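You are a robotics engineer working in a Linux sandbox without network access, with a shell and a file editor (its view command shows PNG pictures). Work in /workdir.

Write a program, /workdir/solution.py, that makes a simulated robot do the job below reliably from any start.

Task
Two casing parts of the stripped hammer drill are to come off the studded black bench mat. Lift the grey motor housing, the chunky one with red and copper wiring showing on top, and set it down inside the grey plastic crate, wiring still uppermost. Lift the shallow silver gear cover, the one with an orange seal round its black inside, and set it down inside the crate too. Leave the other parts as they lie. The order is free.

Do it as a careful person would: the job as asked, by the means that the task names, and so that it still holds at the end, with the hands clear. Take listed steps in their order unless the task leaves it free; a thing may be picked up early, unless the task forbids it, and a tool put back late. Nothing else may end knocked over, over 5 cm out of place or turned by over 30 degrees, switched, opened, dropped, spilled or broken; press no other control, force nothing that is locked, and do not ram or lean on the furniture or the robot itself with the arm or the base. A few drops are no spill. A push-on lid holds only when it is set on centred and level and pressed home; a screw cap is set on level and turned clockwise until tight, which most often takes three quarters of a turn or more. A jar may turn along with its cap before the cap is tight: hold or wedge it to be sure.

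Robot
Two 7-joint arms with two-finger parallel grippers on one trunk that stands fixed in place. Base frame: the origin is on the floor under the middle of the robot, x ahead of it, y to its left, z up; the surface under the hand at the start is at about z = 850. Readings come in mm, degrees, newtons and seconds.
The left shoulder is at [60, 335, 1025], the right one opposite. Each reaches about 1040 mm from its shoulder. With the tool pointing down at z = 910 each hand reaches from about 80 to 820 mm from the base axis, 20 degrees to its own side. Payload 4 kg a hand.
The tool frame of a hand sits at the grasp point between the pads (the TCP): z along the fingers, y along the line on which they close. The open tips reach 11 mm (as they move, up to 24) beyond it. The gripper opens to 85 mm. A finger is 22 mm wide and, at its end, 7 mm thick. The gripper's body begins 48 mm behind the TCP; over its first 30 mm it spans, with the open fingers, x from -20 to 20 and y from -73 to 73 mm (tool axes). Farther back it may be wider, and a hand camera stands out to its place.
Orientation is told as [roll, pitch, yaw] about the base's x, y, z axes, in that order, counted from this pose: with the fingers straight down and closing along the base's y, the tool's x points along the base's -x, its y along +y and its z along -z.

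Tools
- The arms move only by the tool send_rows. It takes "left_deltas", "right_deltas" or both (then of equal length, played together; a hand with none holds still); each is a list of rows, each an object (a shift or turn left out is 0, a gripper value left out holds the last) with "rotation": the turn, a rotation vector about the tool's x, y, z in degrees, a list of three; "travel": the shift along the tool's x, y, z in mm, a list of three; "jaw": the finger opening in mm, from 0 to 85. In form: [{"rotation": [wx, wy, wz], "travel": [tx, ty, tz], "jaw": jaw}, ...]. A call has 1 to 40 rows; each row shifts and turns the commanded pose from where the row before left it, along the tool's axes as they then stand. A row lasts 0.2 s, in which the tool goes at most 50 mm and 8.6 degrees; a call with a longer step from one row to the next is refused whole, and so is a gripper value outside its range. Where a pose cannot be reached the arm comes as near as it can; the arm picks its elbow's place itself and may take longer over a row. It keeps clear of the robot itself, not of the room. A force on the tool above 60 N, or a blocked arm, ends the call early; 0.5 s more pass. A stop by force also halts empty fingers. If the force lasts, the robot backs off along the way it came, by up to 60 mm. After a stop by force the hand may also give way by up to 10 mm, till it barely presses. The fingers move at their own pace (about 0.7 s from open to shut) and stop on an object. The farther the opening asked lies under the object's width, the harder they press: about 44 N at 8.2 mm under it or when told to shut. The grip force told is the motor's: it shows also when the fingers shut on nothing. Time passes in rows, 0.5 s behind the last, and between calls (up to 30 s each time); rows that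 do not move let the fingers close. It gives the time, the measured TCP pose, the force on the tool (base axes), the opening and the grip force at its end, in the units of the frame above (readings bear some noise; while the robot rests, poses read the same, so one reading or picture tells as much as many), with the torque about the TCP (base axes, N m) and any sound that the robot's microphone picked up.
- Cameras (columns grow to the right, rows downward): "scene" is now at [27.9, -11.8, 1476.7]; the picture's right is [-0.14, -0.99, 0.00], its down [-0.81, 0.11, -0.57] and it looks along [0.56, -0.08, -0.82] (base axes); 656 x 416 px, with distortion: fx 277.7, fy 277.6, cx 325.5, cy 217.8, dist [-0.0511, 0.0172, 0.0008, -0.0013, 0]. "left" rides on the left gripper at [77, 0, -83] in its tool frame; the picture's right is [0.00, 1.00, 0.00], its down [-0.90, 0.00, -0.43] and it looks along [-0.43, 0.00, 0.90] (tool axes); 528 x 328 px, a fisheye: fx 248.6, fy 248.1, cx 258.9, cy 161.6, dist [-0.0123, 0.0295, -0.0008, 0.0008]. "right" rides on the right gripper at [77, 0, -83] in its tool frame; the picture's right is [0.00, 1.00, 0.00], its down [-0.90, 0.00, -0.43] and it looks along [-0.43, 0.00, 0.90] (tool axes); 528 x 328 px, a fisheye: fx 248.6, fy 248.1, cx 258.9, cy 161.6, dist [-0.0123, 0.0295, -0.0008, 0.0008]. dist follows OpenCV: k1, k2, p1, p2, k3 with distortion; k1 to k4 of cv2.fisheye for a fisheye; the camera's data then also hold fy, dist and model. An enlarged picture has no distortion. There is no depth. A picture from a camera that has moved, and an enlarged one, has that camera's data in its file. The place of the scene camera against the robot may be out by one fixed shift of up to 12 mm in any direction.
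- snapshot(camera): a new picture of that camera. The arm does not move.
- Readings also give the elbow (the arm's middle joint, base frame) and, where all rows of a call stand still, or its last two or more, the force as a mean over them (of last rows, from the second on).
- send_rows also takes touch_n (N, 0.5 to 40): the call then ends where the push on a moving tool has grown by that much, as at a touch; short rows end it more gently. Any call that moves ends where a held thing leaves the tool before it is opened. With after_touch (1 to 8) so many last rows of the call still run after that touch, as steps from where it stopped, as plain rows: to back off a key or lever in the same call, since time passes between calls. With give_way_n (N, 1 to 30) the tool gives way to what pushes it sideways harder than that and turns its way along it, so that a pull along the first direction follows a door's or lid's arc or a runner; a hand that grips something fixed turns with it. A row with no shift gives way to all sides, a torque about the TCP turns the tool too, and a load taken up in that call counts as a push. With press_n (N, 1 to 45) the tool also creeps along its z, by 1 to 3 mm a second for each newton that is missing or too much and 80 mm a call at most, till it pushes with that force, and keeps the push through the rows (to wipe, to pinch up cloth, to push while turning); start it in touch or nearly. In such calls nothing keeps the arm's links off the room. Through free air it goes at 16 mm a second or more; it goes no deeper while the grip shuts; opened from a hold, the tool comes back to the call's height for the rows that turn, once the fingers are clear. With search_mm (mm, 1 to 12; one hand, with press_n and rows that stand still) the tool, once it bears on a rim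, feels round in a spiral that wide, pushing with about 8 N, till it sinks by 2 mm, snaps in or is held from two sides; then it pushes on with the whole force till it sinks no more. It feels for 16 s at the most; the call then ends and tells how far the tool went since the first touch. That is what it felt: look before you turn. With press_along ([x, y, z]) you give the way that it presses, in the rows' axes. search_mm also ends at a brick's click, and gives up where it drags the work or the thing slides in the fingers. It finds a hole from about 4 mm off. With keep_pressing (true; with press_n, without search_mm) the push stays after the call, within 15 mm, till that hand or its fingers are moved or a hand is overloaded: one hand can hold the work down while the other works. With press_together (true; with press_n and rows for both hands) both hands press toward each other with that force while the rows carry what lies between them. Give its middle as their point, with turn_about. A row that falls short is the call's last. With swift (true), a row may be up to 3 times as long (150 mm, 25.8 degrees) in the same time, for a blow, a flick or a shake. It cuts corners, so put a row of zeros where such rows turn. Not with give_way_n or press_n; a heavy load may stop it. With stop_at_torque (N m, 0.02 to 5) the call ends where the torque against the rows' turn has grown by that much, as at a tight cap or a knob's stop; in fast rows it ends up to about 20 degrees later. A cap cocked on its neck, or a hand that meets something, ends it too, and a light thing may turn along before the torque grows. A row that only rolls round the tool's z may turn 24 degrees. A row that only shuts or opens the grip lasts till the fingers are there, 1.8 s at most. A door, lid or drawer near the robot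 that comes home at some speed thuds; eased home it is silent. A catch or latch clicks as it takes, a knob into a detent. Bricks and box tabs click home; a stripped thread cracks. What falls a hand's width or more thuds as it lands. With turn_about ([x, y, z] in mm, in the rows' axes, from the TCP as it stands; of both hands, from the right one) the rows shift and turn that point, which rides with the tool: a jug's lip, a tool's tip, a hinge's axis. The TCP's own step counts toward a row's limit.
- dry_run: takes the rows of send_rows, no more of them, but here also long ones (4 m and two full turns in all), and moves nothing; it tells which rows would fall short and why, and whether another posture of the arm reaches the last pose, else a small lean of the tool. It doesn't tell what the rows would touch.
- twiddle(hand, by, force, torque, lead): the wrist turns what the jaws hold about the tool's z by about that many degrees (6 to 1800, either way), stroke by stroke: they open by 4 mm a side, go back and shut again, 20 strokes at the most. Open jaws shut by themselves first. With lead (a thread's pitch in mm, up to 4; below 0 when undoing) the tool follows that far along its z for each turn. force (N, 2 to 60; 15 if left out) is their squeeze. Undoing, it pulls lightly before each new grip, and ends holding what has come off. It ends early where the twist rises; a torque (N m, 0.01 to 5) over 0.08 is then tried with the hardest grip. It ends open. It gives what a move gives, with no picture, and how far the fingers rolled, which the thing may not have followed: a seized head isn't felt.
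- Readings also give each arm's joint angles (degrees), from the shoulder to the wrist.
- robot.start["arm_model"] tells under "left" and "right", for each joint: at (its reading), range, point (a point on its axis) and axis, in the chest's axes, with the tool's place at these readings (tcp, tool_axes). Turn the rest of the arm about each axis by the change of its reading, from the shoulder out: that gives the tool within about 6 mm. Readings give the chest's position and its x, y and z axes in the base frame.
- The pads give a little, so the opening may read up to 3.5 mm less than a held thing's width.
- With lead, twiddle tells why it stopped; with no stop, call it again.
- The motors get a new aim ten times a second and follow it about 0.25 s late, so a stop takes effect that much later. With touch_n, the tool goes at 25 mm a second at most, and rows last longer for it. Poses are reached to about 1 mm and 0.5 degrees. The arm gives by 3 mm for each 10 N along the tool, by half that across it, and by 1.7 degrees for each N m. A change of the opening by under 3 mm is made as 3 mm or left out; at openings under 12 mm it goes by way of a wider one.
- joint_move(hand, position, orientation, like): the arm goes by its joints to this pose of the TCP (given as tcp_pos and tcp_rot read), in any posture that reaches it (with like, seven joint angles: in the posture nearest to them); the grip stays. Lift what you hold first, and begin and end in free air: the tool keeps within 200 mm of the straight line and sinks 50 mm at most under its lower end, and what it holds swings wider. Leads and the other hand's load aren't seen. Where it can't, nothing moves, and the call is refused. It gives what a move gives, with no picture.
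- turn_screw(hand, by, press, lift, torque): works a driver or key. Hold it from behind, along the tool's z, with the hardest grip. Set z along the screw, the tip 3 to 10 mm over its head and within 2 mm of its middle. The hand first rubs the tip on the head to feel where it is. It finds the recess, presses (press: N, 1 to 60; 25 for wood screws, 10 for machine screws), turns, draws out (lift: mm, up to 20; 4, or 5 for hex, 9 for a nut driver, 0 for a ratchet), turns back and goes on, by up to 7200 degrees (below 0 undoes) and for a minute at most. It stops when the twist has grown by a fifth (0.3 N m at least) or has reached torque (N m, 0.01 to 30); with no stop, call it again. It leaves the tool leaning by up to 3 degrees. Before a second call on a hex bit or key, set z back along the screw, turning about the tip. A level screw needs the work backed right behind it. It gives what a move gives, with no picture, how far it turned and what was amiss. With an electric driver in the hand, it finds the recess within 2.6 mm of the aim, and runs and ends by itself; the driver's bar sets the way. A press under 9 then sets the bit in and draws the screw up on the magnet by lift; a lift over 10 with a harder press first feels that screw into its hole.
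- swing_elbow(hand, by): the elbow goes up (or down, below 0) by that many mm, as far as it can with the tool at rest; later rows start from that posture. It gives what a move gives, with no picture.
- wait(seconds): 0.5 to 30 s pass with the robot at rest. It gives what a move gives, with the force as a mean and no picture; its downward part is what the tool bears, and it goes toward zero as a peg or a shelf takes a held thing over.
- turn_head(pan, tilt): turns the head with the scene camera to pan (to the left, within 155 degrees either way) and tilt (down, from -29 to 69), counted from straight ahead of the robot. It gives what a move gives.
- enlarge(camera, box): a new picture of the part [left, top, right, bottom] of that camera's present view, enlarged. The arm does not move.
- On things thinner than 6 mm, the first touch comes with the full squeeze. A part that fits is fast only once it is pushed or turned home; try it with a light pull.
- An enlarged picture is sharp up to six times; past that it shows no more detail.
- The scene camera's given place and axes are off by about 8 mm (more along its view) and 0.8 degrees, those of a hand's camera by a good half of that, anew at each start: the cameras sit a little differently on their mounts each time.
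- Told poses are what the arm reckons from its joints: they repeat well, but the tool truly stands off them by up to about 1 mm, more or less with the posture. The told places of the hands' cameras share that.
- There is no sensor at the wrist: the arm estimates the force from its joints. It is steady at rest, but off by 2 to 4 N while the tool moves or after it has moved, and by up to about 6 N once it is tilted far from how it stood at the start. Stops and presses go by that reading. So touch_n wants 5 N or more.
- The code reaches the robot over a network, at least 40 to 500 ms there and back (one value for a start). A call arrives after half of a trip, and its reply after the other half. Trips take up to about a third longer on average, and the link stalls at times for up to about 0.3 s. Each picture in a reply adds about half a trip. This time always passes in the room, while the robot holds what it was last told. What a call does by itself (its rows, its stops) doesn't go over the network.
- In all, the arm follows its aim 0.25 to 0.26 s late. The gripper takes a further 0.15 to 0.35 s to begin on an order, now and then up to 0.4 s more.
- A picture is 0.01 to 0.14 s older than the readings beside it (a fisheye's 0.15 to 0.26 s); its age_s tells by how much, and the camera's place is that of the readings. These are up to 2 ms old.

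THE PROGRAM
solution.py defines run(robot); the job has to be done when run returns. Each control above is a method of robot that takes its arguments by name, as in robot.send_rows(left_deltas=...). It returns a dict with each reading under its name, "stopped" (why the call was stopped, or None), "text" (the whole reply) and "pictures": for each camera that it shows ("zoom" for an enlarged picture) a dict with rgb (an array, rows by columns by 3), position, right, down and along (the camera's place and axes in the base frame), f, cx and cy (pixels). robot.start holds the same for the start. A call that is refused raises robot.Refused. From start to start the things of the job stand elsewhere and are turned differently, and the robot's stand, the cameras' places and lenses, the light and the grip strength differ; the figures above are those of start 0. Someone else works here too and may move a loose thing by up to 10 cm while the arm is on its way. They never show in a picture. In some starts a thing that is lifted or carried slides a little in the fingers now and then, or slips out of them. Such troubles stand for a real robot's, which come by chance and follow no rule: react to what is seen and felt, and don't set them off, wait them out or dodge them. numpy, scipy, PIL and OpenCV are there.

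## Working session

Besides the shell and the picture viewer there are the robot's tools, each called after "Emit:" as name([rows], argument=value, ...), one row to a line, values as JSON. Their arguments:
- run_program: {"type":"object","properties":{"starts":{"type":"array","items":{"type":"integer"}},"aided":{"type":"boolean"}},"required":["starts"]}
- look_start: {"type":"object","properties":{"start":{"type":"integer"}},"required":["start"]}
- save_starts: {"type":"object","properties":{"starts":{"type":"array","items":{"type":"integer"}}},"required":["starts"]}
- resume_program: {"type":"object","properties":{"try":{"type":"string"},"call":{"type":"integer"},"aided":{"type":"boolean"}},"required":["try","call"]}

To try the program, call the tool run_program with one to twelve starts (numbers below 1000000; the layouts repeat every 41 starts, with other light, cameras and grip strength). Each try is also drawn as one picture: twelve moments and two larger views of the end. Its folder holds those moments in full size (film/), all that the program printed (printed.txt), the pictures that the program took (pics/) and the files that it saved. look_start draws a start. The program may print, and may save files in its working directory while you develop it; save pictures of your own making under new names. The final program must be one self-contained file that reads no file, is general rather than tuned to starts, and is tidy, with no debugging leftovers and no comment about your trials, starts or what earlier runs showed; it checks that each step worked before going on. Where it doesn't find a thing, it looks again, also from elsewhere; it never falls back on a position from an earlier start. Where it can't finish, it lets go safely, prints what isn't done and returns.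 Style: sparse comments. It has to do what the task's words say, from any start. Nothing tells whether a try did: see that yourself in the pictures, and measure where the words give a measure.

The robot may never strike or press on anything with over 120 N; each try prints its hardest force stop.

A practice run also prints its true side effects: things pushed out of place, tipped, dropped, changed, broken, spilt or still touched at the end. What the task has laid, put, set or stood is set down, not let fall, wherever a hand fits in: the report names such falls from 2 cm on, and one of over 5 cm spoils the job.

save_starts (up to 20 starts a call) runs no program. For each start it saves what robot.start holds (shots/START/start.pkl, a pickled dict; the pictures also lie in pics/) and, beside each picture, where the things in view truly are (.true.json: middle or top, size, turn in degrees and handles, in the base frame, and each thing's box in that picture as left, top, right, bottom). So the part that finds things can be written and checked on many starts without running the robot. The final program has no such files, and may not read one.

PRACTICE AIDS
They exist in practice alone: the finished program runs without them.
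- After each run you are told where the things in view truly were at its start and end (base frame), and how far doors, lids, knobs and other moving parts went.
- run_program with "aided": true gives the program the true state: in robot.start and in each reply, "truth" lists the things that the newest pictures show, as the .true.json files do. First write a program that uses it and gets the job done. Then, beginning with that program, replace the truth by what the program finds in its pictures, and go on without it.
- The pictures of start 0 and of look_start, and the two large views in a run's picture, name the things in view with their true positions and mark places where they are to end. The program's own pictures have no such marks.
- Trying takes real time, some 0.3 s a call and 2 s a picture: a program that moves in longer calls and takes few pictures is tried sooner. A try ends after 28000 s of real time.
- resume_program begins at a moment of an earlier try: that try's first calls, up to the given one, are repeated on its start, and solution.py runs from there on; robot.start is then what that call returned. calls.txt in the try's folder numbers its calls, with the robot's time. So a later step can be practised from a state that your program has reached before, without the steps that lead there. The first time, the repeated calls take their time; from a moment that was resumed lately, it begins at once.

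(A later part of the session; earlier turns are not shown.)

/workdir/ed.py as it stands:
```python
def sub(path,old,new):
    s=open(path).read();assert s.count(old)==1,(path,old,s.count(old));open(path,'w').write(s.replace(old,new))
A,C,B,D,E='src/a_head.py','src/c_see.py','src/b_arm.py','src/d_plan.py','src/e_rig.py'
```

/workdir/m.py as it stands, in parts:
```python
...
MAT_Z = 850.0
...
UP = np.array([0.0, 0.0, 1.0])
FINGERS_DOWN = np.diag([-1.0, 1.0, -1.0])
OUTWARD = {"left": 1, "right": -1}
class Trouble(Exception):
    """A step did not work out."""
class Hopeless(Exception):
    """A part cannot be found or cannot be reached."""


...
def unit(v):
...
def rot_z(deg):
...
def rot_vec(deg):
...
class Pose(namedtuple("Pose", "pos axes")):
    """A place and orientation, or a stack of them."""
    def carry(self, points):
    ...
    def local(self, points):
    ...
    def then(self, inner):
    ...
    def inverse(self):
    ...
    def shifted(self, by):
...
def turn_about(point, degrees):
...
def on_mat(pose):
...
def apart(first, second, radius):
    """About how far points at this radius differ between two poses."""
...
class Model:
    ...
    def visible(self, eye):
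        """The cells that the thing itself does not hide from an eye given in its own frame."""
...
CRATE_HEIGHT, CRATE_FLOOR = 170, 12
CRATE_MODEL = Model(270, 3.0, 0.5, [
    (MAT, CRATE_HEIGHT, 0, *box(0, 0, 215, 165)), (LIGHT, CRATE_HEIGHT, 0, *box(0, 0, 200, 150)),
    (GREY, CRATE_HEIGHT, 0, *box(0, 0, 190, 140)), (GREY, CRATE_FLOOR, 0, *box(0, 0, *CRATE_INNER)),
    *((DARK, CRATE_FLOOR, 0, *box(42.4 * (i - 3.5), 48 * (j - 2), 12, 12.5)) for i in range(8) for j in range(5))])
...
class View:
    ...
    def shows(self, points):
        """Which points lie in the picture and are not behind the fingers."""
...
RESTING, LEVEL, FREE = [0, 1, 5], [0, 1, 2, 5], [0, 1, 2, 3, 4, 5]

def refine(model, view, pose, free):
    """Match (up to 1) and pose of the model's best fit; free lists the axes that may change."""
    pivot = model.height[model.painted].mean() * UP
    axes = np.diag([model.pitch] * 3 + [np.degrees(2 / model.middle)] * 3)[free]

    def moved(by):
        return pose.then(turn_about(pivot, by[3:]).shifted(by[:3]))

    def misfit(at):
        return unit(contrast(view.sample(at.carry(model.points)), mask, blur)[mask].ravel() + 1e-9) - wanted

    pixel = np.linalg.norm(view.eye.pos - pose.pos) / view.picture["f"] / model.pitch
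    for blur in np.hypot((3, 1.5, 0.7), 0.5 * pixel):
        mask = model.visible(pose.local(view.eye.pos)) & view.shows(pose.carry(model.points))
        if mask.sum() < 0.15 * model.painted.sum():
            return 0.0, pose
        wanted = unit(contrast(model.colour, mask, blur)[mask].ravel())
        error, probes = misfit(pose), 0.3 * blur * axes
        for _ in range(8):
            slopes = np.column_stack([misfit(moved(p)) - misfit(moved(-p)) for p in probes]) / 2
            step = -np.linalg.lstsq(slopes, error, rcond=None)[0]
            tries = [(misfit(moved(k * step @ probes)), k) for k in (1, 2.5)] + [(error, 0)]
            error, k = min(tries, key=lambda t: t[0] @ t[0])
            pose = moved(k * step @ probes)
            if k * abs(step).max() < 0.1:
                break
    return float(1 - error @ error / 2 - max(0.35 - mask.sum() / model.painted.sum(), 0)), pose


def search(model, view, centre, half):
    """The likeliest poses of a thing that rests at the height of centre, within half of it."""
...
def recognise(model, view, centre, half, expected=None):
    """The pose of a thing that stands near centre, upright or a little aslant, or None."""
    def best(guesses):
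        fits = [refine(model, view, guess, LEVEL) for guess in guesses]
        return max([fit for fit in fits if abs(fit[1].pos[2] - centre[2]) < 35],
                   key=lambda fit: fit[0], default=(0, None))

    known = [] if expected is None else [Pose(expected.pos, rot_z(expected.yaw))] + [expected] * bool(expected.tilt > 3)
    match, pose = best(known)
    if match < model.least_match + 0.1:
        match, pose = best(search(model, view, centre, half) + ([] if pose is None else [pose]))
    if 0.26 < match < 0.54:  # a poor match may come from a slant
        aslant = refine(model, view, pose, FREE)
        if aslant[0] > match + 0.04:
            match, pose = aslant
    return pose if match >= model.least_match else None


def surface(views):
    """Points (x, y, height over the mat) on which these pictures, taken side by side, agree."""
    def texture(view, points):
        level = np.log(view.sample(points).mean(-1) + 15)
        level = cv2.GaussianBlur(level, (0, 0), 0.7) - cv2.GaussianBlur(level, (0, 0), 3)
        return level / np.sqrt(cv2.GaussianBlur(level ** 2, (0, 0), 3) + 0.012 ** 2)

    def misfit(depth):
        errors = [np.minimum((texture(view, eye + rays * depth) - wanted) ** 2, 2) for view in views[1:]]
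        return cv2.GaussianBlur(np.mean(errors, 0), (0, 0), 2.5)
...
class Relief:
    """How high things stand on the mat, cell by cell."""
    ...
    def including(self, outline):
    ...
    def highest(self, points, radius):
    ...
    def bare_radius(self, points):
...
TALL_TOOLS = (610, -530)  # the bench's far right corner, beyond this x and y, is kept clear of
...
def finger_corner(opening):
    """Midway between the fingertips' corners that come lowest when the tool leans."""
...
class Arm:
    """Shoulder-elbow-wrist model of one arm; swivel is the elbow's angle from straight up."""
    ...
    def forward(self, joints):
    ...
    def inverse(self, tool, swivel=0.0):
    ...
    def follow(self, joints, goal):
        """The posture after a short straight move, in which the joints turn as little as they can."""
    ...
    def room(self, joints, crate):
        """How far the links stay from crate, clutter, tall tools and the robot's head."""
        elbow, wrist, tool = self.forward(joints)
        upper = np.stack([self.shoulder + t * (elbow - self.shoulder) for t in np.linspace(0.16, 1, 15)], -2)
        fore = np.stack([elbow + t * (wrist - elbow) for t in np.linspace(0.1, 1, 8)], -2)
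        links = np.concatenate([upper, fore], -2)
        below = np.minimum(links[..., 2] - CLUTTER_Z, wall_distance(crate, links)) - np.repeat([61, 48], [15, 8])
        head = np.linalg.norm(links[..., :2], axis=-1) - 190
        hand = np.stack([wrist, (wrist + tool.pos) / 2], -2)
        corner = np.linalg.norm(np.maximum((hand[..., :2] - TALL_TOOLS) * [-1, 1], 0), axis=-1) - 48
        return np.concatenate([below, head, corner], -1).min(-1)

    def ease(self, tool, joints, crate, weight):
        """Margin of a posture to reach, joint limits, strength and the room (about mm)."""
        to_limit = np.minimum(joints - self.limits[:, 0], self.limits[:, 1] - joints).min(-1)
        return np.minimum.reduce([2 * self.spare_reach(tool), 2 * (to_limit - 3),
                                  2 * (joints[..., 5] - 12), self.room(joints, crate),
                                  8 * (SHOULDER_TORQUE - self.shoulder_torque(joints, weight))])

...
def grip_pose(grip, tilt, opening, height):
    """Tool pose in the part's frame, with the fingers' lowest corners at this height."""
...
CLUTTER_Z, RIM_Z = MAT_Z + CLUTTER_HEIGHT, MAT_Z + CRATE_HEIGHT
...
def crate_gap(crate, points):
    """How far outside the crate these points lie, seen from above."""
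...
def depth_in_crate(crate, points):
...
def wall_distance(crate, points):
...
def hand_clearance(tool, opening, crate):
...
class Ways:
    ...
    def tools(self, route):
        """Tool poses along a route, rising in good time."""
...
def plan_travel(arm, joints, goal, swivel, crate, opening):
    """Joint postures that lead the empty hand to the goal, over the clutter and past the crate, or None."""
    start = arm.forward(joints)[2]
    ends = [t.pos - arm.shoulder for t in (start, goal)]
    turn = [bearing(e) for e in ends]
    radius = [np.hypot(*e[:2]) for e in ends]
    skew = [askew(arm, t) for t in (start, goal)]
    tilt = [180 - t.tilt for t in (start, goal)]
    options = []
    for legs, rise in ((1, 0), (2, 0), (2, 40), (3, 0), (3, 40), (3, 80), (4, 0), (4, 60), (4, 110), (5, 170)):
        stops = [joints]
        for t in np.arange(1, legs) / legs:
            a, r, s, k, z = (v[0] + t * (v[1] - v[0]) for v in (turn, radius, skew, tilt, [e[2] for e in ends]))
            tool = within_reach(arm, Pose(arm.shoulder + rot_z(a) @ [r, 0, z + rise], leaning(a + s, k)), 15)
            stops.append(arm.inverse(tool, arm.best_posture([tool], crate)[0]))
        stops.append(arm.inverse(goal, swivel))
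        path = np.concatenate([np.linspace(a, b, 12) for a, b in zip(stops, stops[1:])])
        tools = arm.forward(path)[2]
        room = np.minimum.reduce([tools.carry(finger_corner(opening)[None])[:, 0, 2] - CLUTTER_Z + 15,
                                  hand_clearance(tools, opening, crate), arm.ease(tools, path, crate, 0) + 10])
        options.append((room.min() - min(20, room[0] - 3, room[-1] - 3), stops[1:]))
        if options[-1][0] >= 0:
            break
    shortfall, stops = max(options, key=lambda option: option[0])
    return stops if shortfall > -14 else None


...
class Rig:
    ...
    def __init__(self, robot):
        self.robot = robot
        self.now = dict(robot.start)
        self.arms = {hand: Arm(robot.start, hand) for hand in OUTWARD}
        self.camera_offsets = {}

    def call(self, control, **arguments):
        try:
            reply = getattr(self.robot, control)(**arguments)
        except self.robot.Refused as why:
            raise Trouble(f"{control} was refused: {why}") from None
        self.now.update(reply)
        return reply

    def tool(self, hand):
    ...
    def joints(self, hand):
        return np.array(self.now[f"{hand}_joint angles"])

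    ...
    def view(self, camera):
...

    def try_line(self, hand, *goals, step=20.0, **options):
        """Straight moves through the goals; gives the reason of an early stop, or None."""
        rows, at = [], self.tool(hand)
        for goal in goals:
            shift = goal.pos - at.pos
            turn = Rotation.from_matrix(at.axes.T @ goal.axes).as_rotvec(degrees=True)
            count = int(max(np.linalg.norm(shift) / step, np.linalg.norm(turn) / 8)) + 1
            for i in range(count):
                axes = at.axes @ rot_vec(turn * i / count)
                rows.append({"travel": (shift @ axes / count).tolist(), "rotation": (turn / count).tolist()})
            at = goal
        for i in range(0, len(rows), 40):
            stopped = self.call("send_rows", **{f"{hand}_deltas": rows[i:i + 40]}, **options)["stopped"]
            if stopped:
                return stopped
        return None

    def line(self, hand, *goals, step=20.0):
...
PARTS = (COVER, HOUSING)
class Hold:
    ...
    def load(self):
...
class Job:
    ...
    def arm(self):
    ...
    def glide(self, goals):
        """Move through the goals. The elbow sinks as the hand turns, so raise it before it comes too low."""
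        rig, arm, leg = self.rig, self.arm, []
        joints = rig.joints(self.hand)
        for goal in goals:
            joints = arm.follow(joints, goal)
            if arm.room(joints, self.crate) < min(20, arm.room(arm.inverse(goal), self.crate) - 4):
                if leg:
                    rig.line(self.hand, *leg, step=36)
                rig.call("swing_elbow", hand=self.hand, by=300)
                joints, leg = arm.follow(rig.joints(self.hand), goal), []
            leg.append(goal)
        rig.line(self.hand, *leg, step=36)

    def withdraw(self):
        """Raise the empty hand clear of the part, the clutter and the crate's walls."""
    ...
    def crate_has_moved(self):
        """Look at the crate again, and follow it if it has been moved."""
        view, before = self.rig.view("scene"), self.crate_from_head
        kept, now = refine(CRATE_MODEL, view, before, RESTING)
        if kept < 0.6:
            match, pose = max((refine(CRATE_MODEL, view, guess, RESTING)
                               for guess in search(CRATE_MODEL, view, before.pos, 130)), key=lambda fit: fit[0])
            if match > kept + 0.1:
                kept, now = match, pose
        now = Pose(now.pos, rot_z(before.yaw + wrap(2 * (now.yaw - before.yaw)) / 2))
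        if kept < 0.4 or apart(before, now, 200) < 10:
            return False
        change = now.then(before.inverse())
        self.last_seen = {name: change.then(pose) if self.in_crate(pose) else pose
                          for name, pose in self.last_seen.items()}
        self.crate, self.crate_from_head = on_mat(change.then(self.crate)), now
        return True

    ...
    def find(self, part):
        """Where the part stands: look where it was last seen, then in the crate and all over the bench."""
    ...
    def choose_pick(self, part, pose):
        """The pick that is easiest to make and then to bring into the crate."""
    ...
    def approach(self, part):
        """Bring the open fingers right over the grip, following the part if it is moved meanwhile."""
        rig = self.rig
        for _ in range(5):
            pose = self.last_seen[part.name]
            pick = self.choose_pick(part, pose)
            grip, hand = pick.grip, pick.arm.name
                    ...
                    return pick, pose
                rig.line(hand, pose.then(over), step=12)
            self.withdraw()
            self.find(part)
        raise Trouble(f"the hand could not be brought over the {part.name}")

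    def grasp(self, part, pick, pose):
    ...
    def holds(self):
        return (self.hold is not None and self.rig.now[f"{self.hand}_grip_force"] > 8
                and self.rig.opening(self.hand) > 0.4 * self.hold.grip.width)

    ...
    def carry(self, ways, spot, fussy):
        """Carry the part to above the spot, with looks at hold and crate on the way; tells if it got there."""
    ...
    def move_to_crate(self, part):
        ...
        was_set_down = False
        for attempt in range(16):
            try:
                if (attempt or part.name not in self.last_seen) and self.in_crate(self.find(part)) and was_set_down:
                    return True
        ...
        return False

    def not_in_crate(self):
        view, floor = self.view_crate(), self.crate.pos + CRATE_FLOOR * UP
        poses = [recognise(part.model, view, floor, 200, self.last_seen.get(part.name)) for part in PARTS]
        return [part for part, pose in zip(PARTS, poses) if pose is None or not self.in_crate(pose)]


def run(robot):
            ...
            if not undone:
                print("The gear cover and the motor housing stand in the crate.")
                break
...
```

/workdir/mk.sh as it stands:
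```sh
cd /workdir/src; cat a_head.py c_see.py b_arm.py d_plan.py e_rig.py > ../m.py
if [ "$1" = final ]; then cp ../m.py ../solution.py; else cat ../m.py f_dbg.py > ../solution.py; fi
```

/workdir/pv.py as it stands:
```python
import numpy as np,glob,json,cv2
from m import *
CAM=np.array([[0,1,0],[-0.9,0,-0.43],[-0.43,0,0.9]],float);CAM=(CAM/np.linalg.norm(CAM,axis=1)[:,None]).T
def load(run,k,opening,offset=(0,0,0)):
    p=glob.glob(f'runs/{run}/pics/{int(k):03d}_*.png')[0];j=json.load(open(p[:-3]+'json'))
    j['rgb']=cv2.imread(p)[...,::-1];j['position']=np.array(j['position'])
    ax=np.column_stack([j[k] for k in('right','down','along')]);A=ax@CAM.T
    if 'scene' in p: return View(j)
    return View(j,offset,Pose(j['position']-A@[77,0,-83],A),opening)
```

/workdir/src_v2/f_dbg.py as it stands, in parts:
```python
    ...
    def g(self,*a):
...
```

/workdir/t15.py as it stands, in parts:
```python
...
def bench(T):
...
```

```bash
cd /workdir && python - <<'E'
from ed import *
sub(C,'''        mask = model.visible(pose.local(view.eye.pos)) & view.shows(pose.carry(model.points))
        if mask.sum() < 0.15 * model.painted.sum():
''','''        mask, share = in_sight(model, view, pose)
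        if share < 0.15:
''')
sub(C,'''max(0.35 - mask.sum() / model.painted.sum(), 0)), pose''','''max(0.35 - share, 0)), pose''')
sub(C,'''def refine(model, view, pose, free):''','''def in_sight(model, view, pose):
    """The model's cells that show in the view, and their share of the whole."""
    mask = model.visible(pose.local(view.eye.pos)) & view.shows(pose.carry(model.points))
    return mask, mask.sum() / model.painted.sum()


def refine(model, view, pose, free):''')
sub(C,'''    match, pose = best(known)
    if match < model.least_match + 0.1:
''','''    match, pose = best(known)
    if match > 0.75 * model.least_match and apart(pose, expected, 70) < 10 and in_sight(model, view, pose)[1] < 0.45:
        return pose  # mostly hidden, but just where it should be
    if match < model.least_match + 0.1:
''')
sub(C,'''    if 0.26 < match < 0.54:  # a poor match may come from a slant
''','''    if 0.26 < match < 0.54 and in_sight(model, view, pose)[1] > 0.5:  # a poor match may come from a slant
''')
sub(B,'''        """How far the links stay from crate, clutter, tall tools and the robot's head."""
        elbow, wrist, tool = self.forward(joints)
        upper = np.stack([self.shoulder + t * (elbow - self.shoulder) for t in np.linspace(0.16, 1, 15)], -2)
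        fore = np.stack([elbow + t * (wrist - elbow) for t in np.linspace(0.1, 1, 8)], -2)
        links = np.concatenate([upper, fore], -2)
        below = np.minimum(links[..., 2] - CLUTTER_Z, wall_distance(crate, links)) - np.repeat([61, 48], [15, 8])
        head = np.linalg.norm(links[..., :2], axis=-1) - 190
        hand = np.stack([wrist, (wrist + tool.pos) / 2], -2)
        corner = np.linalg.norm(np.maximum((hand[..., :2] - TALL_TOOLS) * [-1, 1], 0), axis=-1) - 48
        return np.concatenate([below, head, corner], -1).min(-1)
''','''        """How far the links stay from crate, clutter and tall tools, and how far from the robot's head."""
        elbow, wrist, tool = self.forward(joints)
        upper = np.stack([self.shoulder + t * (elbow - self.shoulder) for t in np.linspace(0.16, 1, 15)], -2)
        fore = np.stack([elbow + t * (wrist - elbow) for t in np.linspace(0.1, 1, 8)], -2)
        links = np.concatenate([upper, fore], -2)
        below = np.minimum(links[..., 2] - CLUTTER_Z, wall_distance(crate, links)) - np.repeat([61, 48], [15, 8])
        hand = np.stack([wrist, (wrist + tool.pos) / 2], -2)
        corner = np.linalg.norm(np.maximum((hand[..., :2] - TALL_TOOLS) * [-1, 1], 0), axis=-1) - 48
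        return np.concatenate([below, corner], -1).min(-1), np.linalg.norm(links[..., :2], axis=-1).min(-1) - 190
''')
sub(B,'''2 * (joints[..., 5] - 12), self.room(joints, crate),''','''2 * (joints[..., 5] - 12), *self.room(joints, crate),''')
sub(D,'''        room = np.minimum.reduce([tools.carry(finger_corner(opening)[None])[:, 0, 2] - CLUTTER_Z + 15,
                                  hand_clearance(tools, opening, crate), arm.ease(tools, path, crate, 0) + 10])
        options.append((room.min() - min(20, room[0] - 3, room[-1] - 3), stops[1:]))
''','''        margins = [tools.carry(finger_corner(opening)[None])[:, 0, 2] - CLUTTER_Z + 15,
                   hand_clearance(tools, opening, crate), arm.room(path, crate)[0] + 10,
                   arm.ease(tools, path, crate, 0) + 10]
        options.append((min(m.min() - min(20, m[0] - 3, m[-1] - 3) for m in margins), stops[1:]))
''')
sub(E,'''            if arm.room(joints, self.crate) < min(20, arm.room(arm.inverse(goal), self.crate) - 4):''',
'''            if arm.room(joints, self.crate)[0] < min(20, arm.room(arm.inverse(goal), self.crate)[0] - 4):''')
sub(E,'''            match, pose = max((refine(CRATE_MODEL, view, guess, RESTING)
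                               for guess in search(CRATE_MODEL, view, before.pos, 130)), key=lambda fit: fit[0])
''','''            guesses = search(CRATE_MODEL, view, before.pos, 130 if kept > 0.3 else 500)
            match, pose = max((refine(CRATE_MODEL, view, guess, RESTING) for guess in guesses), key=lambda fit: fit[0])
''')
sub(E,'''if kept < 0.4 or apart''','''if kept < 0.35 or apart''')
sub(E,'''        for _ in range(5):
            pose = self.last_seen[part.name]
            pick = self.choose_pick(part, pose)''','''        for _ in range(7):
            pose = self.last_seen[part.name]
            pick = self.choose_pick(part, pose)''')
sub(E,'''                rig.line(hand, pose.then(over), step=12)
            self.withdraw()
            self.find(part)
        raise Trouble(f"the hand could not be brought over the {part.name}")''','''                rig.line(hand, pose.then(over), step=12)
            self.withdraw()
            if apart(self.find(part), planned, 70) < 12:
                self.misses.append(planned.then(grip_pose(grip, pick.tilt, grip.width, grip.floor)))
        raise Hopeless(f"the hand could not be brought over the {part.name}")''')
sub(E,'''        for _ in range(7):
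            pose = self.last_seen[part.name]
''','''        for _ in range(7):
            pose = planned = self.last_seen[part.name]
''')
sub(E,'''        self.camera_offsets = {}

''','''        self.camera_offsets, self.bumps = {}, 0

''')
sub(E,'''        self.now.update(reply)
''','''        self.now.update(reply)
        self.bumps += any(sign in (reply.get("stopped") or "") for sign in ("blocked", "passed its limit"))
''')
sub(E,'''        for attempt in range(16):
            try:
''','''        for attempt in range(18):
            if self.rig.bumps > 3:
                raise Hopeless(f"the arm keeps meeting things, so the {part.name} is left")
            try:
''')
sub(E,'''    """A part cannot be found or cannot be reached."""''','''x''') if False else None
sub(E,'''    def not_in_crate(self):
''','''    def not_in_crate(self):
        self.crate_has_moved()
''')
E
sh mk.sh; awk 'length>120' m.py; python unused.py; python lg.py 050_start93 375 600 | grep -v "spot_\|held " | cut -c1-150 | tail -62 | head -50; cat vt.py t4.py | head -60
```

```text
477.2 rows right [663,-191,905] [0.0,22,-168] F [1.2,0.8,3.2] w 6.1 27.4 
   saw gear  [0.67] ([657,-162,862],136.6) None
   next_spot ([427,-333,862],64,'m',26,'risk',333.1)
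481.1 rows right [662,-192,936] [0.5,21,-167] F [-0.4,0.6,-4.8] w 5.1 27.4 
482.7 rows right [663,-192,1012] [-0.2,22,-168] F [1.5,0.7,-4.4] w 5.1 27.1 
   check_hold -0.3
487.4 rows right [591,-336,1095] [-0.1,22,147] F [1.3,1.5,-5.0] w 5.1 26.9 
   check_hold 1.2
   crate_has_moved False
497.8 rows right [401,-347,1106] [0.0,22,119] F [0.0,2.0,-4.5] w 5.1 27.1 
   check_hold -0.1
   crate_has_moved False
506.5 rows right [404,-347,1063] [-3.1,23,118] F [-1.8,1.9,2.9] w 5.1 27.5  stopped in row 5 : the force on the tool passed its limit at 78 N (the rea
   nearest_spot ([370,-60,850],120,'m',31,'risk',314.4)
509.1 rows right [405,-347,1105] [0.3,22,119] F [0.6,1.6,-4.2] w 5.1 27.2 
   check_hold -1.9
515.8 rows right [368,-89,1030] [0.1,22,175] F [1.7,0.8,-2.7] w 5.1 27.1 
   check_hold -1.4
519.8 rows right [366,-89,936] [0.2,21,174] F [-0.3,2.2,-2.4] w 5.1 26.9 
523.3 rows right [368,-90,898] [-0.8,22,174] F [-0.5,-0.3,-2.5] w 5.1 27.9  stopped in row 13 : TOUCH
524.9 rows right [368,-89,898] [-0.2,22,174] F [0.0,0.8,-1.8] w 22.0 0.1 
526.9 rows right [368,-89,974] [-0.3,22,174] F [0.5,2.1,-2.6] w 22.0 0.0 
   saw gear  [0.72] ([370,-61,851],119.2) None
   next_spot ([370,-60,850],-105,'m',31,'risk',346.2)
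   next_spot ([416,-323,862],104,'m',29,'risk',299.2)
   choose_pick ('right',236,'skew',0,'tilt',12,'sw',0.0,'pull',0,21.6)
532.3 jm right [350,-92,1003] [-0.1,12,175] F [1.1,1.8,-2.2] w 22.0 0.1 
533.5 rows right [350,-92,1003] [-0.1,12,175] F [1.0,1.7,-1.7] w 22.0 0.1 
   saw gear  [0.69] ([370,-61,851],118.9) None
537.2 rows right [367,-93,920] [0.1,12,175] F [-0.6,-0.2,1.3] w 22.0 0.0 
   saw gear  [0.68] ([370,-61,850],119.0) None
539.5 rows right [370,-93,914] [0.0,11,175] F [-1.1,1.0,0.8] w 22.0 0.0 
543.3 rows right [368,-93,892] [0.0,12,175] F [-0.9,-0.3,1.6] w 22.0 0.1  stopped in row 14 : TOUCH
544.4 rows right [368,-93,892] [-0.3,12,175] F [-1.7,0.1,6.9] w 22.0 0.0 
546.0 rows right [369,-91,892] [-0.4,12,174] F [-0.8,2.2,5.7] w 5.5 27.7 
   saw gear  [0.64] ([371,-61,850],119.0) None
   next_spot ([416,-323,862],104,'m',28,'risk',299.6)
550.0 rows right [368,-93,924] [0.4,12,174] F [0.0,1.6,-4.3] w 5.1 27.2 
551.9 rows right [369,-92,1039] [-0.4,12,174] F [-1.4,1.6,-3.7] w 5.1 27.5 
   check_hold -1.2
557.7 rows right [409,-350,1101] [-0.6,12,159] F [-0.4,0.4,-3.0] w 5.1 27.5 
   check_hold -0.7
   crate_has_moved False
566.2 rows right [411,-351,1062] [-3.1,13,159] F [0.6,1.5,1.0] w 5.5 27.3  stopped in row 5 : the force on the tool passed its limit at 94 N (the read
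   nearest_spot ([370,-60,850],165,'m',31,'risk',284.5)
568.8 rows right [411,-349,1103] [0.3,11,160] F [-0.5,0.5,-3.3] w 5.1 27.6 
   check_hold -1.4
575.7 rows right [389,-82,1018] [0.1,12,-139] F [0.0,-0.4,-2.2] w 5.1 27.2 
   check_hold -0.9
579.4 rows right [390,-82,935] [-0.6,12,-139] F [0.0,1.3,-0.7] w 5.1 26.7 
from m import *
import pickle,glob,time,mont
def tp(t): return Pose(np.array([*t['centre'][:2],t['foot_top_z'][0]],float),rot_z(float(t['yaw'])))
def toolof(n,h): return Pose(np.array(n[h+'_tcp_pos']),Rotation.from_euler('xyz',n[h+'_tcp_rot'],degrees=True).as_matrix()@FINGERS_DOWN)
def view(rec,mount=(0,0,0)):
    c,cam,p,n,T=rec
    if cam in('left','right'): return View(p,mount,toolof(n,cam),n[cam+'_grip_width'])
    return View(p,mount)
def show(model,v,pose,k=2):
    m=model.visible(pose.local(v.eye.pos))&v.shows(pose.carry(model.points))
    a=v.sample(pose.carry(model.points))*(0.35+0.65*m[...,None])
    return cv2.resize(np.uint8(a.clip(0,255))[::-1,:,::-1],None,fx=k,fy=k,interpolation=cv2.INTER_CUBIC)
def tpl(model,k=2): return cv2.resize(np.uint8(model.colour)[::-1,:,::-1],None,fx=k,fy=k,interpolation=cv2.INTER_CUBIC)
MOD={'gear cover':COVER_MODEL,'motor housing':HOUSING_MODEL}
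MOD['finished-work crate']=CRATE_MODEL
from m import *
import json,pickle,glob
def load(s):
    st=pickle.load(open(f'shots/{s}/start.pkl','rb'));T={}
    for f in glob.glob(f'shots/{s}/pics/*.true.json'):
        j=json.load(open(f))
        for t in (j if isinstance(j,list) else j['things']): T[t['name']]=t
    return st,T
def pose(t): return Pose(np.array([*t['centre'][:2],t['foot_top_z'][0]],float),rot_z(float(t['yaw'])))
if __name__=='__main__':
  for s in range(40):
    if s==20: continue
    st,T=load(s)
    if 'motor housing' not in T or 'finished-work crate' not in T: print(s,'-');continue
    arms=[Arm(st,h) for h in OUTWARD];p=pose(T['motor housing']);cr=pose(T['finished-work crate'])
    try:
        pk,sp=choose_pick(arms,HOUSING,p,cr,None)
        print(s,p.pos,pk.arm.name,pk.tilt,pk.swivel,round(pk.score,1),round(float(pk.arm.shoulder_torque(pk.arm.inverse(pk.tool,pk.swivel),10.5)),1),len(sp.margin),sp.margin[0].round(1))
    except Trouble as e: print(s,p.pos,e)
```

```bash
cd /workdir && cat > fake.py <<'E'
# kinematic stand-in for the robot: checks the logic and the clearances of whole runs
import sys,io,contextlib,time,pickle,traceback
import numpy as np, m
from m import *
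from t4 import load,pose
from t15 import bench
from pv import CAM
from multiprocessing import Pool
class Fake:
    class Refused(Exception): pass
    def __init__(s,st,T,rng,slip):
        s.start=st;s.rng=rng;s.slip=slip;s.arms={h:Arm(st,h) for h in OUTWARD}
        s.q={h:np.array(st[h+'_joint angles'],float) for h in OUTWARD};s.w={h:85. for h in OUTWARD};s.F={h:0. for h in OUTWARD}
        s.obj={p.name:on_mat(pose(T[p.name])) for p in PARTS};s.crate=on_mat(pose(T['finished-work crate']));s.bench=bench(T)
        s.held=None;s.grip=None;s.n=0;s.worst={};s.what='';s.falls=[];s.moves=int(slip>0)*2;s.swings=0
    def tool(s,h): return s.arms[h].forward(s.q[h])[2]
    def reply(s,stopped=None,**k):
        s.n+=1;r=dict(stopped=stopped,**k)
        for h in OUTWARD:
            t=s.tool(h);r.update({h+'_tcp_pos':t.pos,h+'_tcp_rot':Rotation.from_matrix(t.axes@FINGERS_DOWN).as_euler('xyz',degrees=True),h+'_joint angles':s.q[h].copy(),h+'_grip_width':s.w[h],h+'_grip_force':s.F[h]})
        return r
    def check(s,h,q,kind):
        a=s.arms[h];t=a.forward(q)[2];rel=s.bench
        if kind=='jm':
            for p in PARTS: rel=rel.including(s.obj[p.name].carry(p.hull))
        v=dict(hand=hand_clearance(t,s.w[h],s.crate).min(),arm=a.room(q,s.crate)[0].min(),lim=np.minimum(q-a.limits[:,0],a.limits[:,1]-q).min())
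        if kind=='jm' and s.n>8: v['head']=(t.carry(finger_corner(s.w[h])[None])[...,0,2]-MAT_Z-np.where(t.pos[...,1]>-450,rel.highest(t.pos,25),0)).min()
        if s.held:
            p=s.held[1];pts=t.then(s.held[2]).carry(p.hull);v['load']=wall_distance(s.crate,pts).min()
        for k,x in v.items():
            if s.n>4 and x<s.worst.get(k,(1e9,))[0]: s.worst[k]=(round(float(x)),kind,s.n,[f.name for f in traceback.extract_stack()[-8:-2] if f.name not in('call','line','try_line','swing','go','run','one','send_rows')][-2:])
    def floor(s,p): return MAT_Z+CRATE_FLOOR*(depth_in_crate(s.crate,p.pos)>0)
    def drop(s,h):
        p=s.held[1];at=s.obj[p.name];z=s.floor(at);fall=at.pos[2]-z
        if fall>20: s.falls.append((round(fall),'IN' if z>MAT_Z else 'RIM' if crate_gap(s.crate,at.carry(p.hull)).min()<0.1 else ''))
        at=Pose(np.array([*at.pos[:2],z]),rot_z(at.yaw+s.rng.normal()*fall*0.1))
        for _ in range(60):
            o=at.carry(p.hull)
            if z>MAT_Z and depth_in_crate(s.crate,o).min()<2: at=at.shifted(4*unit((s.crate.pos-at.pos)*[1,1,0]))
            elif z==MAT_Z and crate_gap(s.crate,o).min()<2: at=at.shifted(-4*unit((s.crate.pos-at.pos)*[1,1,0]))
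        s.obj[p.name]=at;s.held=None
    def send_rows(s,touch_n=None,**k):
        (key,rows),=k.items();h=key[:-7];a=s.arms[h];c=s.tool(h);Q=[];stop=None
        for r in rows:
            if 'jaw' in r:
                if r['jaw']==0:
                    part,pick=s.grip;g=pick.grip;s.w[h]=g.width;s.F[h]=30
                    if g.skew: s.obj[part.name]=s.obj[part.name].then(turn_about((*g.middle,0),0.8*g.skew*UP))
                    else: s.held=(h,part,c.inverse().then(s.obj[part.name]))
                else:
                    s.w[h]=r['jaw'];s.F[h]=0
                    if s.held: s.drop(h)
                continue
            c=c.then(Pose(np.array(r['travel']),rot_vec(r['rotation'])));s.q[h]=a.follow(s.q[h],c);Q.append(s.q[h]);t=s.tool(h)
            if s.held:
                p=s.held[1];s.obj[p.name]=o=t.then(s.held[2])
                if touch_n and o.pos[2]<s.floor(o)+1: stop='touch';break
                if not touch_n and s.rng.random()<s.slip: s.check(h,np.array(Q),'rows');Q=[];s.drop(h);s.w[h]=2;s.F[h]=1;stop='the held thing left the tool';break
            elif touch_n and s.grip:
                if t.carry(finger_corner(s.w[h])[None])[0,2]<s.obj[s.grip[0].name].pos[2]+s.grip[1].grip.floor+1: stop='touch';break
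        if Q: s.check(h,np.array(Q),'rows')
        return s.reply(stop)
    def joint_move(s,hand,position,orientation,like):
        s.check(hand,np.linspace(s.q[hand],like,30),'jm');s.q[hand]=np.array(like)
        if s.moves and s.n>40 and s.rng.random()<0.15:
            p=PARTS[s.rng.integers(2)];o=s.obj[p.name]
            for _ in range(30):
                n=Pose(o.pos+[*s.rng.uniform(-70,70,2),0],rot_z(o.yaw+s.rng.normal()*8))
                if o.pos[2]==MAT_Z and s.bench.bare_radius(n.pos)>65 and crate_gap(s.crate,n.carry(p.hull)).min()>10 and n.pos[0]<o.pos[0]+(20 if o.pos[0]>800 else 99): s.obj[p.name]=n;s.moves-=1;break
        return s.reply()
    def swing_elbow(s,hand,by):
        s.swings+=1;s.q[hand]=s.arms[hand].inverse(s.tool(hand));return s.reply()
    def turn_head(s,pan,tilt): return s.reply()
    def snapshot(s,camera):
        if camera=='scene': p=s.start['pictures']['scene']
        else:
            t=s.tool(camera);ax=t.axes@CAM;p=dict(s.start['pictures'][camera],position=t.pos+t.axes@[77,0,-83],right=ax[:,0],down=ax[:,1],along=ax[:,2])
        return s.reply(pictures={camera:p})
def one(job):
    k,seed,slip=job;st,T=load(k)
    if not all(n in T for n in('motor housing','finished-work crate','gear cover')): return ''
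    R=Fake(st,T,np.random.default_rng(seed*100+k),slip)
    def truth(model): return R.crate if model is CRATE_MODEL else R.obj[next(p.name for p in PARTS if p.model is model)]
    def rec(model,view,centre,half,expected=None):
        p=truth(model)
        return p if model is CRATE_MODEL or(abs(p.pos-centre)[:2].max()<half and in_sight(model,view,p)[1]>0.2) else None
    m.recognise=rec;m.refine=lambda model,v,p,f:(0.7,truth(model));m.surface=lambda v:np.zeros((1,3));Relief.measured=classmethod(lambda c,p,o:R.bench)
    if not hasattr(Job,'g0'): Job.g0=Job.grasp
    def grasp(j,part,pick,p): R.grip=(part,pick);return Job.g0(j,part,pick,p)
    Job.grasp=grasp;out=io.StringIO();t=time.time()
    try:
        with contextlib.redirect_stdout(out): run(R)
    except Exception: out.write(traceback.format_exc()[-500:])
    txt=[l for l in out.getvalue().split('\n') if l and 'held thing' not in l and 'stand in the crate' not in l]
    lim=dict(hand=8,arm=4,lim=0,head=12,load=8)
    return f"{k:2d}/{seed} n{R.n} sw{R.swings} {time.time()-t:.0f}s in{[int(depth_in_crate(R.crate,o.pos)>0) for o in R.obj.values()]} {R.falls or ''} "+' '.join(f'{a}{b}' for a,b in R.worst.items() if b[0]<lim[a])+(' !! '+' | '.join(txt)[:400] if txt else '')
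if __name__=='__main__':
    seed,slip=int(sys.argv[1]),float(sys.argv[2]);S=[int(a) for a in sys.argv[3:]] or [s for s in range(40) if s!=20]
    for r in Pool(2).imap(one,[(k,seed,slip) for k in S]): print(r,flush=True)
E
export OMP_NUM_THREADS=1 OPENBLAS_NUM_THREADS=1; time python fake.py 0 0 11 9 36 16
```

```text
11/0 n155 sw0 11s in[1, 1]  
 9/0 n180 sw0 20s in[1, 1]  
36/0 n196 sw0 22s in[1, 1]  arm(2, 'rows', 68, ['grasp', 'grasp'])
16/0 n173 sw0 20s in[1, 1]  
real	0m40.584s
user	1m6.760s
sys	0m5.600s
```

```bash
cd /workdir && export OMP_NUM_THREADS=1 OPENBLAS_NUM_THREADS=1; time python fake.py 0 0 | cut -c1-330
```

```text
 0/0 n177 sw0 22s in[1, 1]  
 1/0 n153 sw0 14s in[1, 1]  
 2/0 n145 sw0 12s in[1, 1]  
 3/0 n145 sw0 12s in[1, 1]  
 4/0 n165 sw0 17s in[1, 1]  
 5/0 n191 sw0 24s in[1, 1]  lim(-56, 'rows', 92, ['deliver', 'set_down'])
 6/0 n177 sw0 21s in[1, 1]  
 7/0 n179 sw0 21s in[1, 1]  
 8/0 n182 sw0 21s in[1, 1]  
 9/0 n180 sw0 20s in[1, 1]  
10/0 n149 sw0 14s in[1, 1]  
11/0 n153 sw0 10s in[1, 1]  
12/0 n133 sw0 9s in[1, 1]  
13/0 n164 sw0 11s in[1, 1]  
14/0 n149 sw0 13s in[1, 1]  
15/0 n153 sw0 13s in[1, 1]  
16/0 n176 sw0 19s in[1, 1]  
17/0 n183 sw1 21s in[1, 1]  
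18/0 n133 sw0 8s in[1, 1]  
19/0 n184 sw1 17s in[1, 1]  
21/0 n146 sw0 12s in[1, 1]  
22/0 n153 sw0 13s in[1, 1]  
23/0 n151 sw0 14s in[1, 1]  
24/0 n180 sw0 11s in[1, 1]  
25/0 n185 sw0 23s in[1, 1]  
26/0 n186 sw0 22s in[1, 1]  
27/0 n151 sw0 12s in[1, 1]  
28/0 n150 sw0 13s in[1, 1]  
29/0 n205 sw0 32s in[1, 1]  
30/0 n179 sw0 20s in[1, 1]  
31/0 n155 sw0 16s in[1, 1]  
32/0 n149 sw0 16s in[1, 1]  
33/0 n148 sw0 14s in[1, 1]  
34/0 n148 sw0 15s in[1, 1]  
35/0 n194 sw0 17s in[1, 1]  
36/0 n199 sw0 25s in[1, 1]  arm(2, 'rows', 68, ['grasp', 'grasp'])
37/0 n162 sw0 15s in[1, 1]  
38/0 n149 sw0 16s in[1, 1]  
39/0 n179 sw0 25s in[1, 1]  
real	5m31.312s
user	9m46.571s
sys	0m49.686s
```

```bash
cd /workdir && export OMP_NUM_THREADS=1 OPENBLAS_NUM_THREADS=1; time timeout 570 python fake.py 1 0.012 | cut -c1-380
```

```text
 0/1 n174 sw0 23s in[1, 1] [(43, '')] 
 1/1 n153 sw0 15s in[1, 1]  
 2/1 n162 sw0 17s in[1, 1] [(186, 'IN')] 
 3/1 n173 sw0 19s in[1, 1] [(186, 'IN')] load(2, 'rows', 103, ['deliver', 'carry'])
 4/1 n169 sw0 17s in[1, 1]  
 5/1 n196 sw0 27s in[1, 1] [(42, '')] lim(-56, 'rows', 92, ['deliver', 'set_down'])
 6/1 n204 sw0 37s in[1, 1] [(73, '')] 
 7/1 n206 sw0 32s in[1, 1] [(98, ''), (100, '')] 
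 8/1 n199 sw0 31s in[1, 1]  
 9/1 n216 sw0 32s in[1, 1] [(89, ''), (98, '')] 
10/1 n177 sw0 26s in[1, 1] [(128, 'IN')] 
11/1 n148 sw0 8s in[1, 1]  
12/1 n173 sw0 17s in[1, 1] [(89, ''), (108, 'IN')] 
13/1 n201 sw0 23s in[1, 1] [(84, ''), (198, '')] 
14/1 n212 sw0 35s in[1, 1] [(123, ''), (185, ''), (186, 'IN')] 
15/1 n173 sw0 28s in[1, 1] [(173, '')] 
16/1 n232 sw0 41s in[1, 1] [(42, ''), (198, 'RIM'), (186, 'IN'), (51, ''), (73, ''), (161, '')] load(3, 'rows', 117, ['deliver', 'carry'])
17/1 n203 sw0 36s in[1, 1] [(63, ''), (198, 'RIM')] load(0, 'rows', 186, ['deliver', 'carry'])
18/1 n150 sw0 13s in[1, 1] [(167, 'IN')] 
19/1 n192 sw0 18s in[1, 1]  
21/1 n176 sw0 18s in[1, 1] [(89, ''), (148, '')] 
22/1 n156 sw0 14s in[1, 1]  
23/1 n208 sw0 24s in[1, 1] [(147, 'IN'), (44, ''), (186, '')] 
24/1 n192 sw0 13s in[1, 1] [(88, '')] 
25/1 n220 sw0 32s in[1, 1] [(186, 'IN'), (48, ''), (69, 'IN')] load(4, 'rows', 126, ['carry', 'glide'])
26/1 n237 sw0 39s in[1, 1] [(148, ''), (186, 'IN')] 
27/1 n210 sw0 28s in[1, 1] [(49, 'IN'), (57, ''), (147, 'IN')] 
28/1 n188 sw0 24s in[1, 1] [(186, 'IN'), (30, 'IN')] 
29/1 n211 sw0 34s in[1, 1]  
30/1 n238 sw0 39s in[1, 1] [(43, ''), (53, ''), (186, 'IN')] 
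31/1 n155 sw0 14s in[1, 1]  
32/1 n150 sw0 13s in[1, 1]  
33/1 n177 sw0 18s in[1, 1] [(26, ''), (41, '')] 
34/1 n197 sw0 31s in[1, 1] [(186, 'IN')] 
35/1 n196 sw0 28s in[1, 1] [(186, 'IN'), (35, 'IN')] 
36/1 n257 sw0 40s in[1, 1] [(87, ''), (122, ''), (79, ''), (79, ''), (48, '')] arm(2, 'rows', 68, ['grasp', 'grasp'])
37/1 n207 sw0 20s in[1, 1] [(198, '')] hand(3, 'rows', 100, ['grasp', 'grasp']) load(4, 'rows', 104, ['deliver', 'carry'])
38/1 n204 sw0 21s in[1, 1] [(54, ''), (51, ''), (42, '')] 
39/1 n188 sw0 24s in[1, 1] [(186, 'IN'), (26, 'IN')] load(0, 'rows', 171, ['deliver', 'carry'])
real	8m14.014s
user	14m23.653s
sys	1m20.498s
```

```bash
cd /workdir && for r in 050_start154 050_start95 050_start101 050_start132; do echo $r; python - $r <<'E'
import re,sys
out=''
for l in open(f'runs/{sys.argv[1]}/log.txt'):
    if 'choose_pick' in l: m=re.search(r"\('(\w).*'skew', (-?\d+), 'tilt', (\d+)",l);pk=f'{m[1]}{m[3]}'
    m=re.match(r'([\d.]+) send_rows \w+ \[(.*?)\].* w ([\d.]+) ([\d.]+) q',l)
    if m:
        p=[round(float(x)) for x in m[2].split(',')];held=float(m[4])>15
        if held and not was: out+=f'\n {m[1]} {pk} at{p} w{m[3]} F{m[4]}:'
        if 'held thing' in l: out+=f' SLIP@{p}'
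        was=held;w=m[3]
    if 'check_hold' in l: out+=f' {l.split()[1]}({w})'
print(out)
E
done
```

```text
050_start154

 149.9 r42 at[931, -162, 896] w6.1 F29.3: -14.4(5.1) 1.2(5.1) 1.7(5.1)
 226.7 l52 at[870, 192, 943] w52.5 F29.7: SLIP@[854, 198, 1052]
 260.9 l54 at[873, 197, 943] w52.5 F30.3: 0.6(52.0) 0.5(52.0) 8.4(50.4) 7.7(50.4) SLIP@[487, 202, 1007]
 316.9 l10 at[517, 217, 944] w52.8 F28.8: -1.3(52.8) 6.2(52.0) 7.2(52.0) 7.5(52.0) 7.0(52.0)
 376.7 r10 at[496, 32, 946] w52.8 F29.8: SLIP@[482, 40, 978]
 422.5 r10 at[426, 67, 945] w52.8 F29.4: 4.7(52.8) 5.5(52.8) 6.1(52.8)
 459.4 r10 at[415, 75, 945] w52.8 F29.6: 5.5(52.8) 4.8(52.8) 5.1(52.8)
 496.3 r10 at[404, 85, 946] w52.8 F29.2: 5.0(52.8) 5.4(52.8) 5.1(52.8)
 532.8 r10 at[393, 96, 946] w52.8 F29.4: 4.5(52.8) 6.6(52.8) 7.0(52.8) 5.6(52.8)
 580.5 r10 at[409, -104, 945] w52.8 F29.1: SLIP@[396, -112, 977]
 609.2 r10 at[410, -106, 945] w52.8 F28.6: SLIP@[396, -114, 977]
 638.7 r10 at[413, -110, 945] w52.8 F28.7: SLIP@[399, -115, 1096]
 667.5 r10 at[420, -111, 945] w52.8 F29.3: 4.2(52.8) 4.3(52.8)
050_start95

 138.4 r38 at[900, -206, 900] w5.6 F33.2:
 158.2 r44 at[899, -205, 894] w5.9 F33.2: -0.4(5.2) -1.2(5.2) -1.5(5.2) SLIP@[358, -360, 1105]
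 206.6 r10 at[355, -361, 906] w5.6 F33.1: 2.9(5.2) 2.7(5.2)
 275.6 l54 at[870, 142, 943] w52.4 F34.7: 0.6(52.0) 1.5(52.0) 8.6(50.4) 8.3(50.4) 7.7(50.4) 7.7(50.4)
 333.9 l10 at[448, 160, 944] w52.7 F33.3: SLIP@[440, 174, 1004]
 364.1 l10 at[451, 156, 943] w52.7 F33.4: -1.5(52.7) 4.6(52.4) 4.5(52.4) 6.2(52.4) 5.5(52.4)
 406.3 l10 at[398, 43, 944] w52.7 F34.2: -0.4(52.7) -1.4(52.7) -1.2(52.7)
050_start101

 127.6 r46 at[950, -100, 897] w5.6 F25.2:
 146.6 r54 at[950, -99, 890] w5.9 F26.2: 0.7(5.2) 1.8(5.2)
 182.8 r18 at[756, -256, 894] w5.9 F26.3: 0.5(5.2) -0.5(5.2)
 245.0 l52 at[869, 192, 943] w52.4 F26.4: 0.8(52.0) 1.2(52.0) 0.6(52.0) 1.8(52.0) SLIP@[521, -22, 940]
 348.8 r22 at[518, -23, 945] w52.7 F27.0: 1.8(52.7) 2.1(52.7) 2.8(52.7)
050_start132

 1903.7 l52 at[869, 192, 944] w52.3 F43.0: 0.4(52.3) -0.1(52.3) 0.1(52.3) 6.6(50.4) 6.7(50.4) 6.4(50.4) 6.6(50.4)
 1972.8 r10 at[515, -55, 945] w52.8 F41.5: SLIP@[501, -46, 1002]
 1995.5 r10 at[513, -48, 945] w52.8 F41.3: 3.8(52.8) 4.4(52.8) SLIP@[437, -69, 964]
 2025.4 r10 at[450, -69, 945] w52.8 F42.2: SLIP@[436, -75, 1001]
 2049.0 r10 at[449, -68, 945] w52.8 F43.1: 4.1(52.8) 3.6(52.8)
```

```bash
cd /workdir && for r in 050_start154 050_start95 050_start101 050_start132 050_start87 050_start93 049_start98 049_start120 049_start138 049_start159; do python - $r <<'E'
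import re,sys
out=sys.argv[1];was=False;z=None;n=0
for l in open(f'runs/{sys.argv[1]}/log.txt'):
    if 'choose_pick' in l: m=re.search(r"\('(\w).*'skew', (-?\d+), 'tilt', (\d+)",l);pk=f'{m[1]}{m[3]}'
    m=re.match(r'([\d.]+) send_rows \w+ \[(.*?)\].* w ([\d.]+) ([\d.]+) q',l)
    if m:
        held=float(m[4])>15
        if held and not was: z=None;new=True
        was=held;w=m[3]
    m=re.match(r'\s+saw (\w+) .*\(\[.*, ([\d.]+)\], ',l)
    if m and was and z is None: z=float(m[2]);z-=862 if z>857 else 850;nm=m[1][0]
    if 'check_hold' in l and n<12:
        if new: out+=f'\n  {nm} {pk} z{z:+.1f}:';new=False;n+=1
        out+=f' {float(l.split()[1])+z:.1f}({w})'
print(out)
E
done
```

```text
050_start154
  g r42 z-1.6: -16.0(5.1) -0.4(5.1) 0.1(5.1)
  m l54 z+0.2: 0.8(52.0) 0.7(52.0) 8.6(50.4) 7.9(50.4)
  m l10 z+1.2: -0.1(52.8) 7.4(52.0) 8.4(52.0) 8.7(52.0) 8.2(52.0)
  m r10 z-4.9: -0.2(52.8) 0.6(52.8) 1.2(52.8)
  m r10 z-4.8: 0.7(52.8) 0.0(52.8) 0.3(52.8)
  m r10 z-4.5: 0.5(52.8) 0.9(52.8) 0.6(52.8)
  m r10 z-4.5: 0.0(52.8) 2.1(52.8) 2.5(52.8) 1.1(52.8)
  m r10 z-5.3: -1.1(52.8) -1.0(52.8)
050_start95
  g r44 z-1.2: -1.6(5.2) -2.4(5.2) -2.7(5.2)
  g r10 z-4.4: -1.5(5.2) -1.7(5.2)
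  m l54 z+0.0: 0.6(52.0) 1.5(52.0) 8.6(50.4) 8.3(50.4) 7.7(50.4) 7.7(50.4)
  m l10 z+0.8: -0.7(52.7) 5.4(52.4) 5.3(52.4) 7.0(52.4) 6.3(52.4)
  m l10 z+1.1: 0.7(52.7) -0.3(52.7) -0.1(52.7)
050_start101
  g r54 z-1.5: -0.8(5.2) 0.3(5.2)
  g r18 z-1.1: -0.6(5.2) -1.6(5.2)
  m l52 z-0.2: 0.6(52.0) 1.0(52.0) 0.4(52.0) 1.6(52.0)
  m r22 z-1.4: 0.4(52.7) 0.7(52.7) 1.4(52.7)
050_start132
  m l52 z+0.0: 0.4(52.3) -0.1(52.3) 0.1(52.3) 6.6(50.4) 6.7(50.4) 6.4(50.4) 6.6(50.4)
  m r10 z-3.4: 0.4(52.8) 1.0(52.8)
  m r10 z-4.0: 0.1(52.8) -0.4(52.8)
050_start87
  g r54 z-2.3: -1.6(5.2) 0.1(5.2) -1.3(5.2)
  g r10 z-1.9: -0.7(5.2) -0.9(5.2) -0.9(5.2)
  m l54 z+0.5: 1.3(52.0) 1.0(52.0) 0.8(52.0) 1.5(52.0) 1.2(51.6) 1.1(51.6)
  m r14 z-1.8: 5.6(52.0) 5.7(52.0) 5.6(52.0) 6.0(52.0)
  m r22 z-1.7: 3.5(52.4) 3.8(52.4) 3.5(52.4)
  m r10 z-1.6: -0.1(52.8) -0.1(52.8) -0.7(52.8)
050_start93
  g l46 z-1.7: -5.9(5.1) -5.8(5.1) -2.1(5.1)
  m l38 z-1.7: 0.5(52.4) 2.0(52.4) 1.2(52.4) 0.6(52.4) 2.0(52.4)
  m r10 z+0.6: -0.2(52.8) 0.4(52.8) -0.1(52.8)
  g r22 z+0.9: 0.6(5.1) 2.1(5.1) 0.8(5.1) -1.0(5.1) -0.5(5.1)
  g r12 z+0.7: -0.5(5.1) 0.0(5.1) -0.7(5.1) -0.2(5.1)
  g r10 z+0.8: 1.3(5.1) 0.1(5.1) -1.2(5.1) -0.3(5.1)
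  g r10 z+0.8: 0.2(5.1) 0.4(5.1) -0.7(5.1) -0.9(5.1)
  g r10 z+0.6: 0.5(5.1) -0.2(5.1) -1.0(5.1) -0.1(5.1)
  g r10 z+0.8: 1.1(5.1) 0.1(5.1) -0.5(5.1) 0.2(5.1)
  g r10 z+0.6: -0.1(5.1) 0.0(5.1) 0.0(5.1) 0.1(5.1)
  g r10 z+0.6: 0.5(5.1) 1.2(5.1) -0.2(5.1) -0.1(5.1)
  g r10 z+0.7: 0.5(5.1)
049_start98
  g r44 z-1.0: 0.3(5.1) 0.4(5.1) 0.3(5.1) 0.8(5.1)
  m l36 z+0.6: 0.8(52.8) 0.8(52.8) 0.4(52.8) 0.3(52.8) 0.5(52.8)
  m r10 z-1.8: -0.6(52.8) -1.0(52.8)
049_start120
  g r34 z-1.0: -5.0(5.3) -0.6(5.3) -0.2(5.3)
  m l34 z+0.1: 0.6(52.9) 1.0(52.9) 1.0(52.9) 1.3(52.9) 1.2(52.9)
  m r10 z-1.7: -0.9(52.9) -0.8(52.9)
049_start138
  g r22 z-0.1: 0.4(5.2) -0.1(5.2) -0.2(5.2)
  m l40 z+0.2: 1.1(52.8) 1.4(52.8) 1.1(52.8) 1.0(52.8) 1.3(52.8) 1.3(52.8)
  m r10 z+0.0: 0.2(52.8) 0.0(52.8)
049_start159
  g r36 z-1.2: -3.9(5.2) -3.5(5.2) -7.3(5.2)
  m l50 z+0.0: 1.2(52.5) 1.1(52.5) 1.2(52.5) 1.0(52.5) 1.0(52.5)
  m r10 z-2.1: -0.0(52.8) 0.2(52.8)
```

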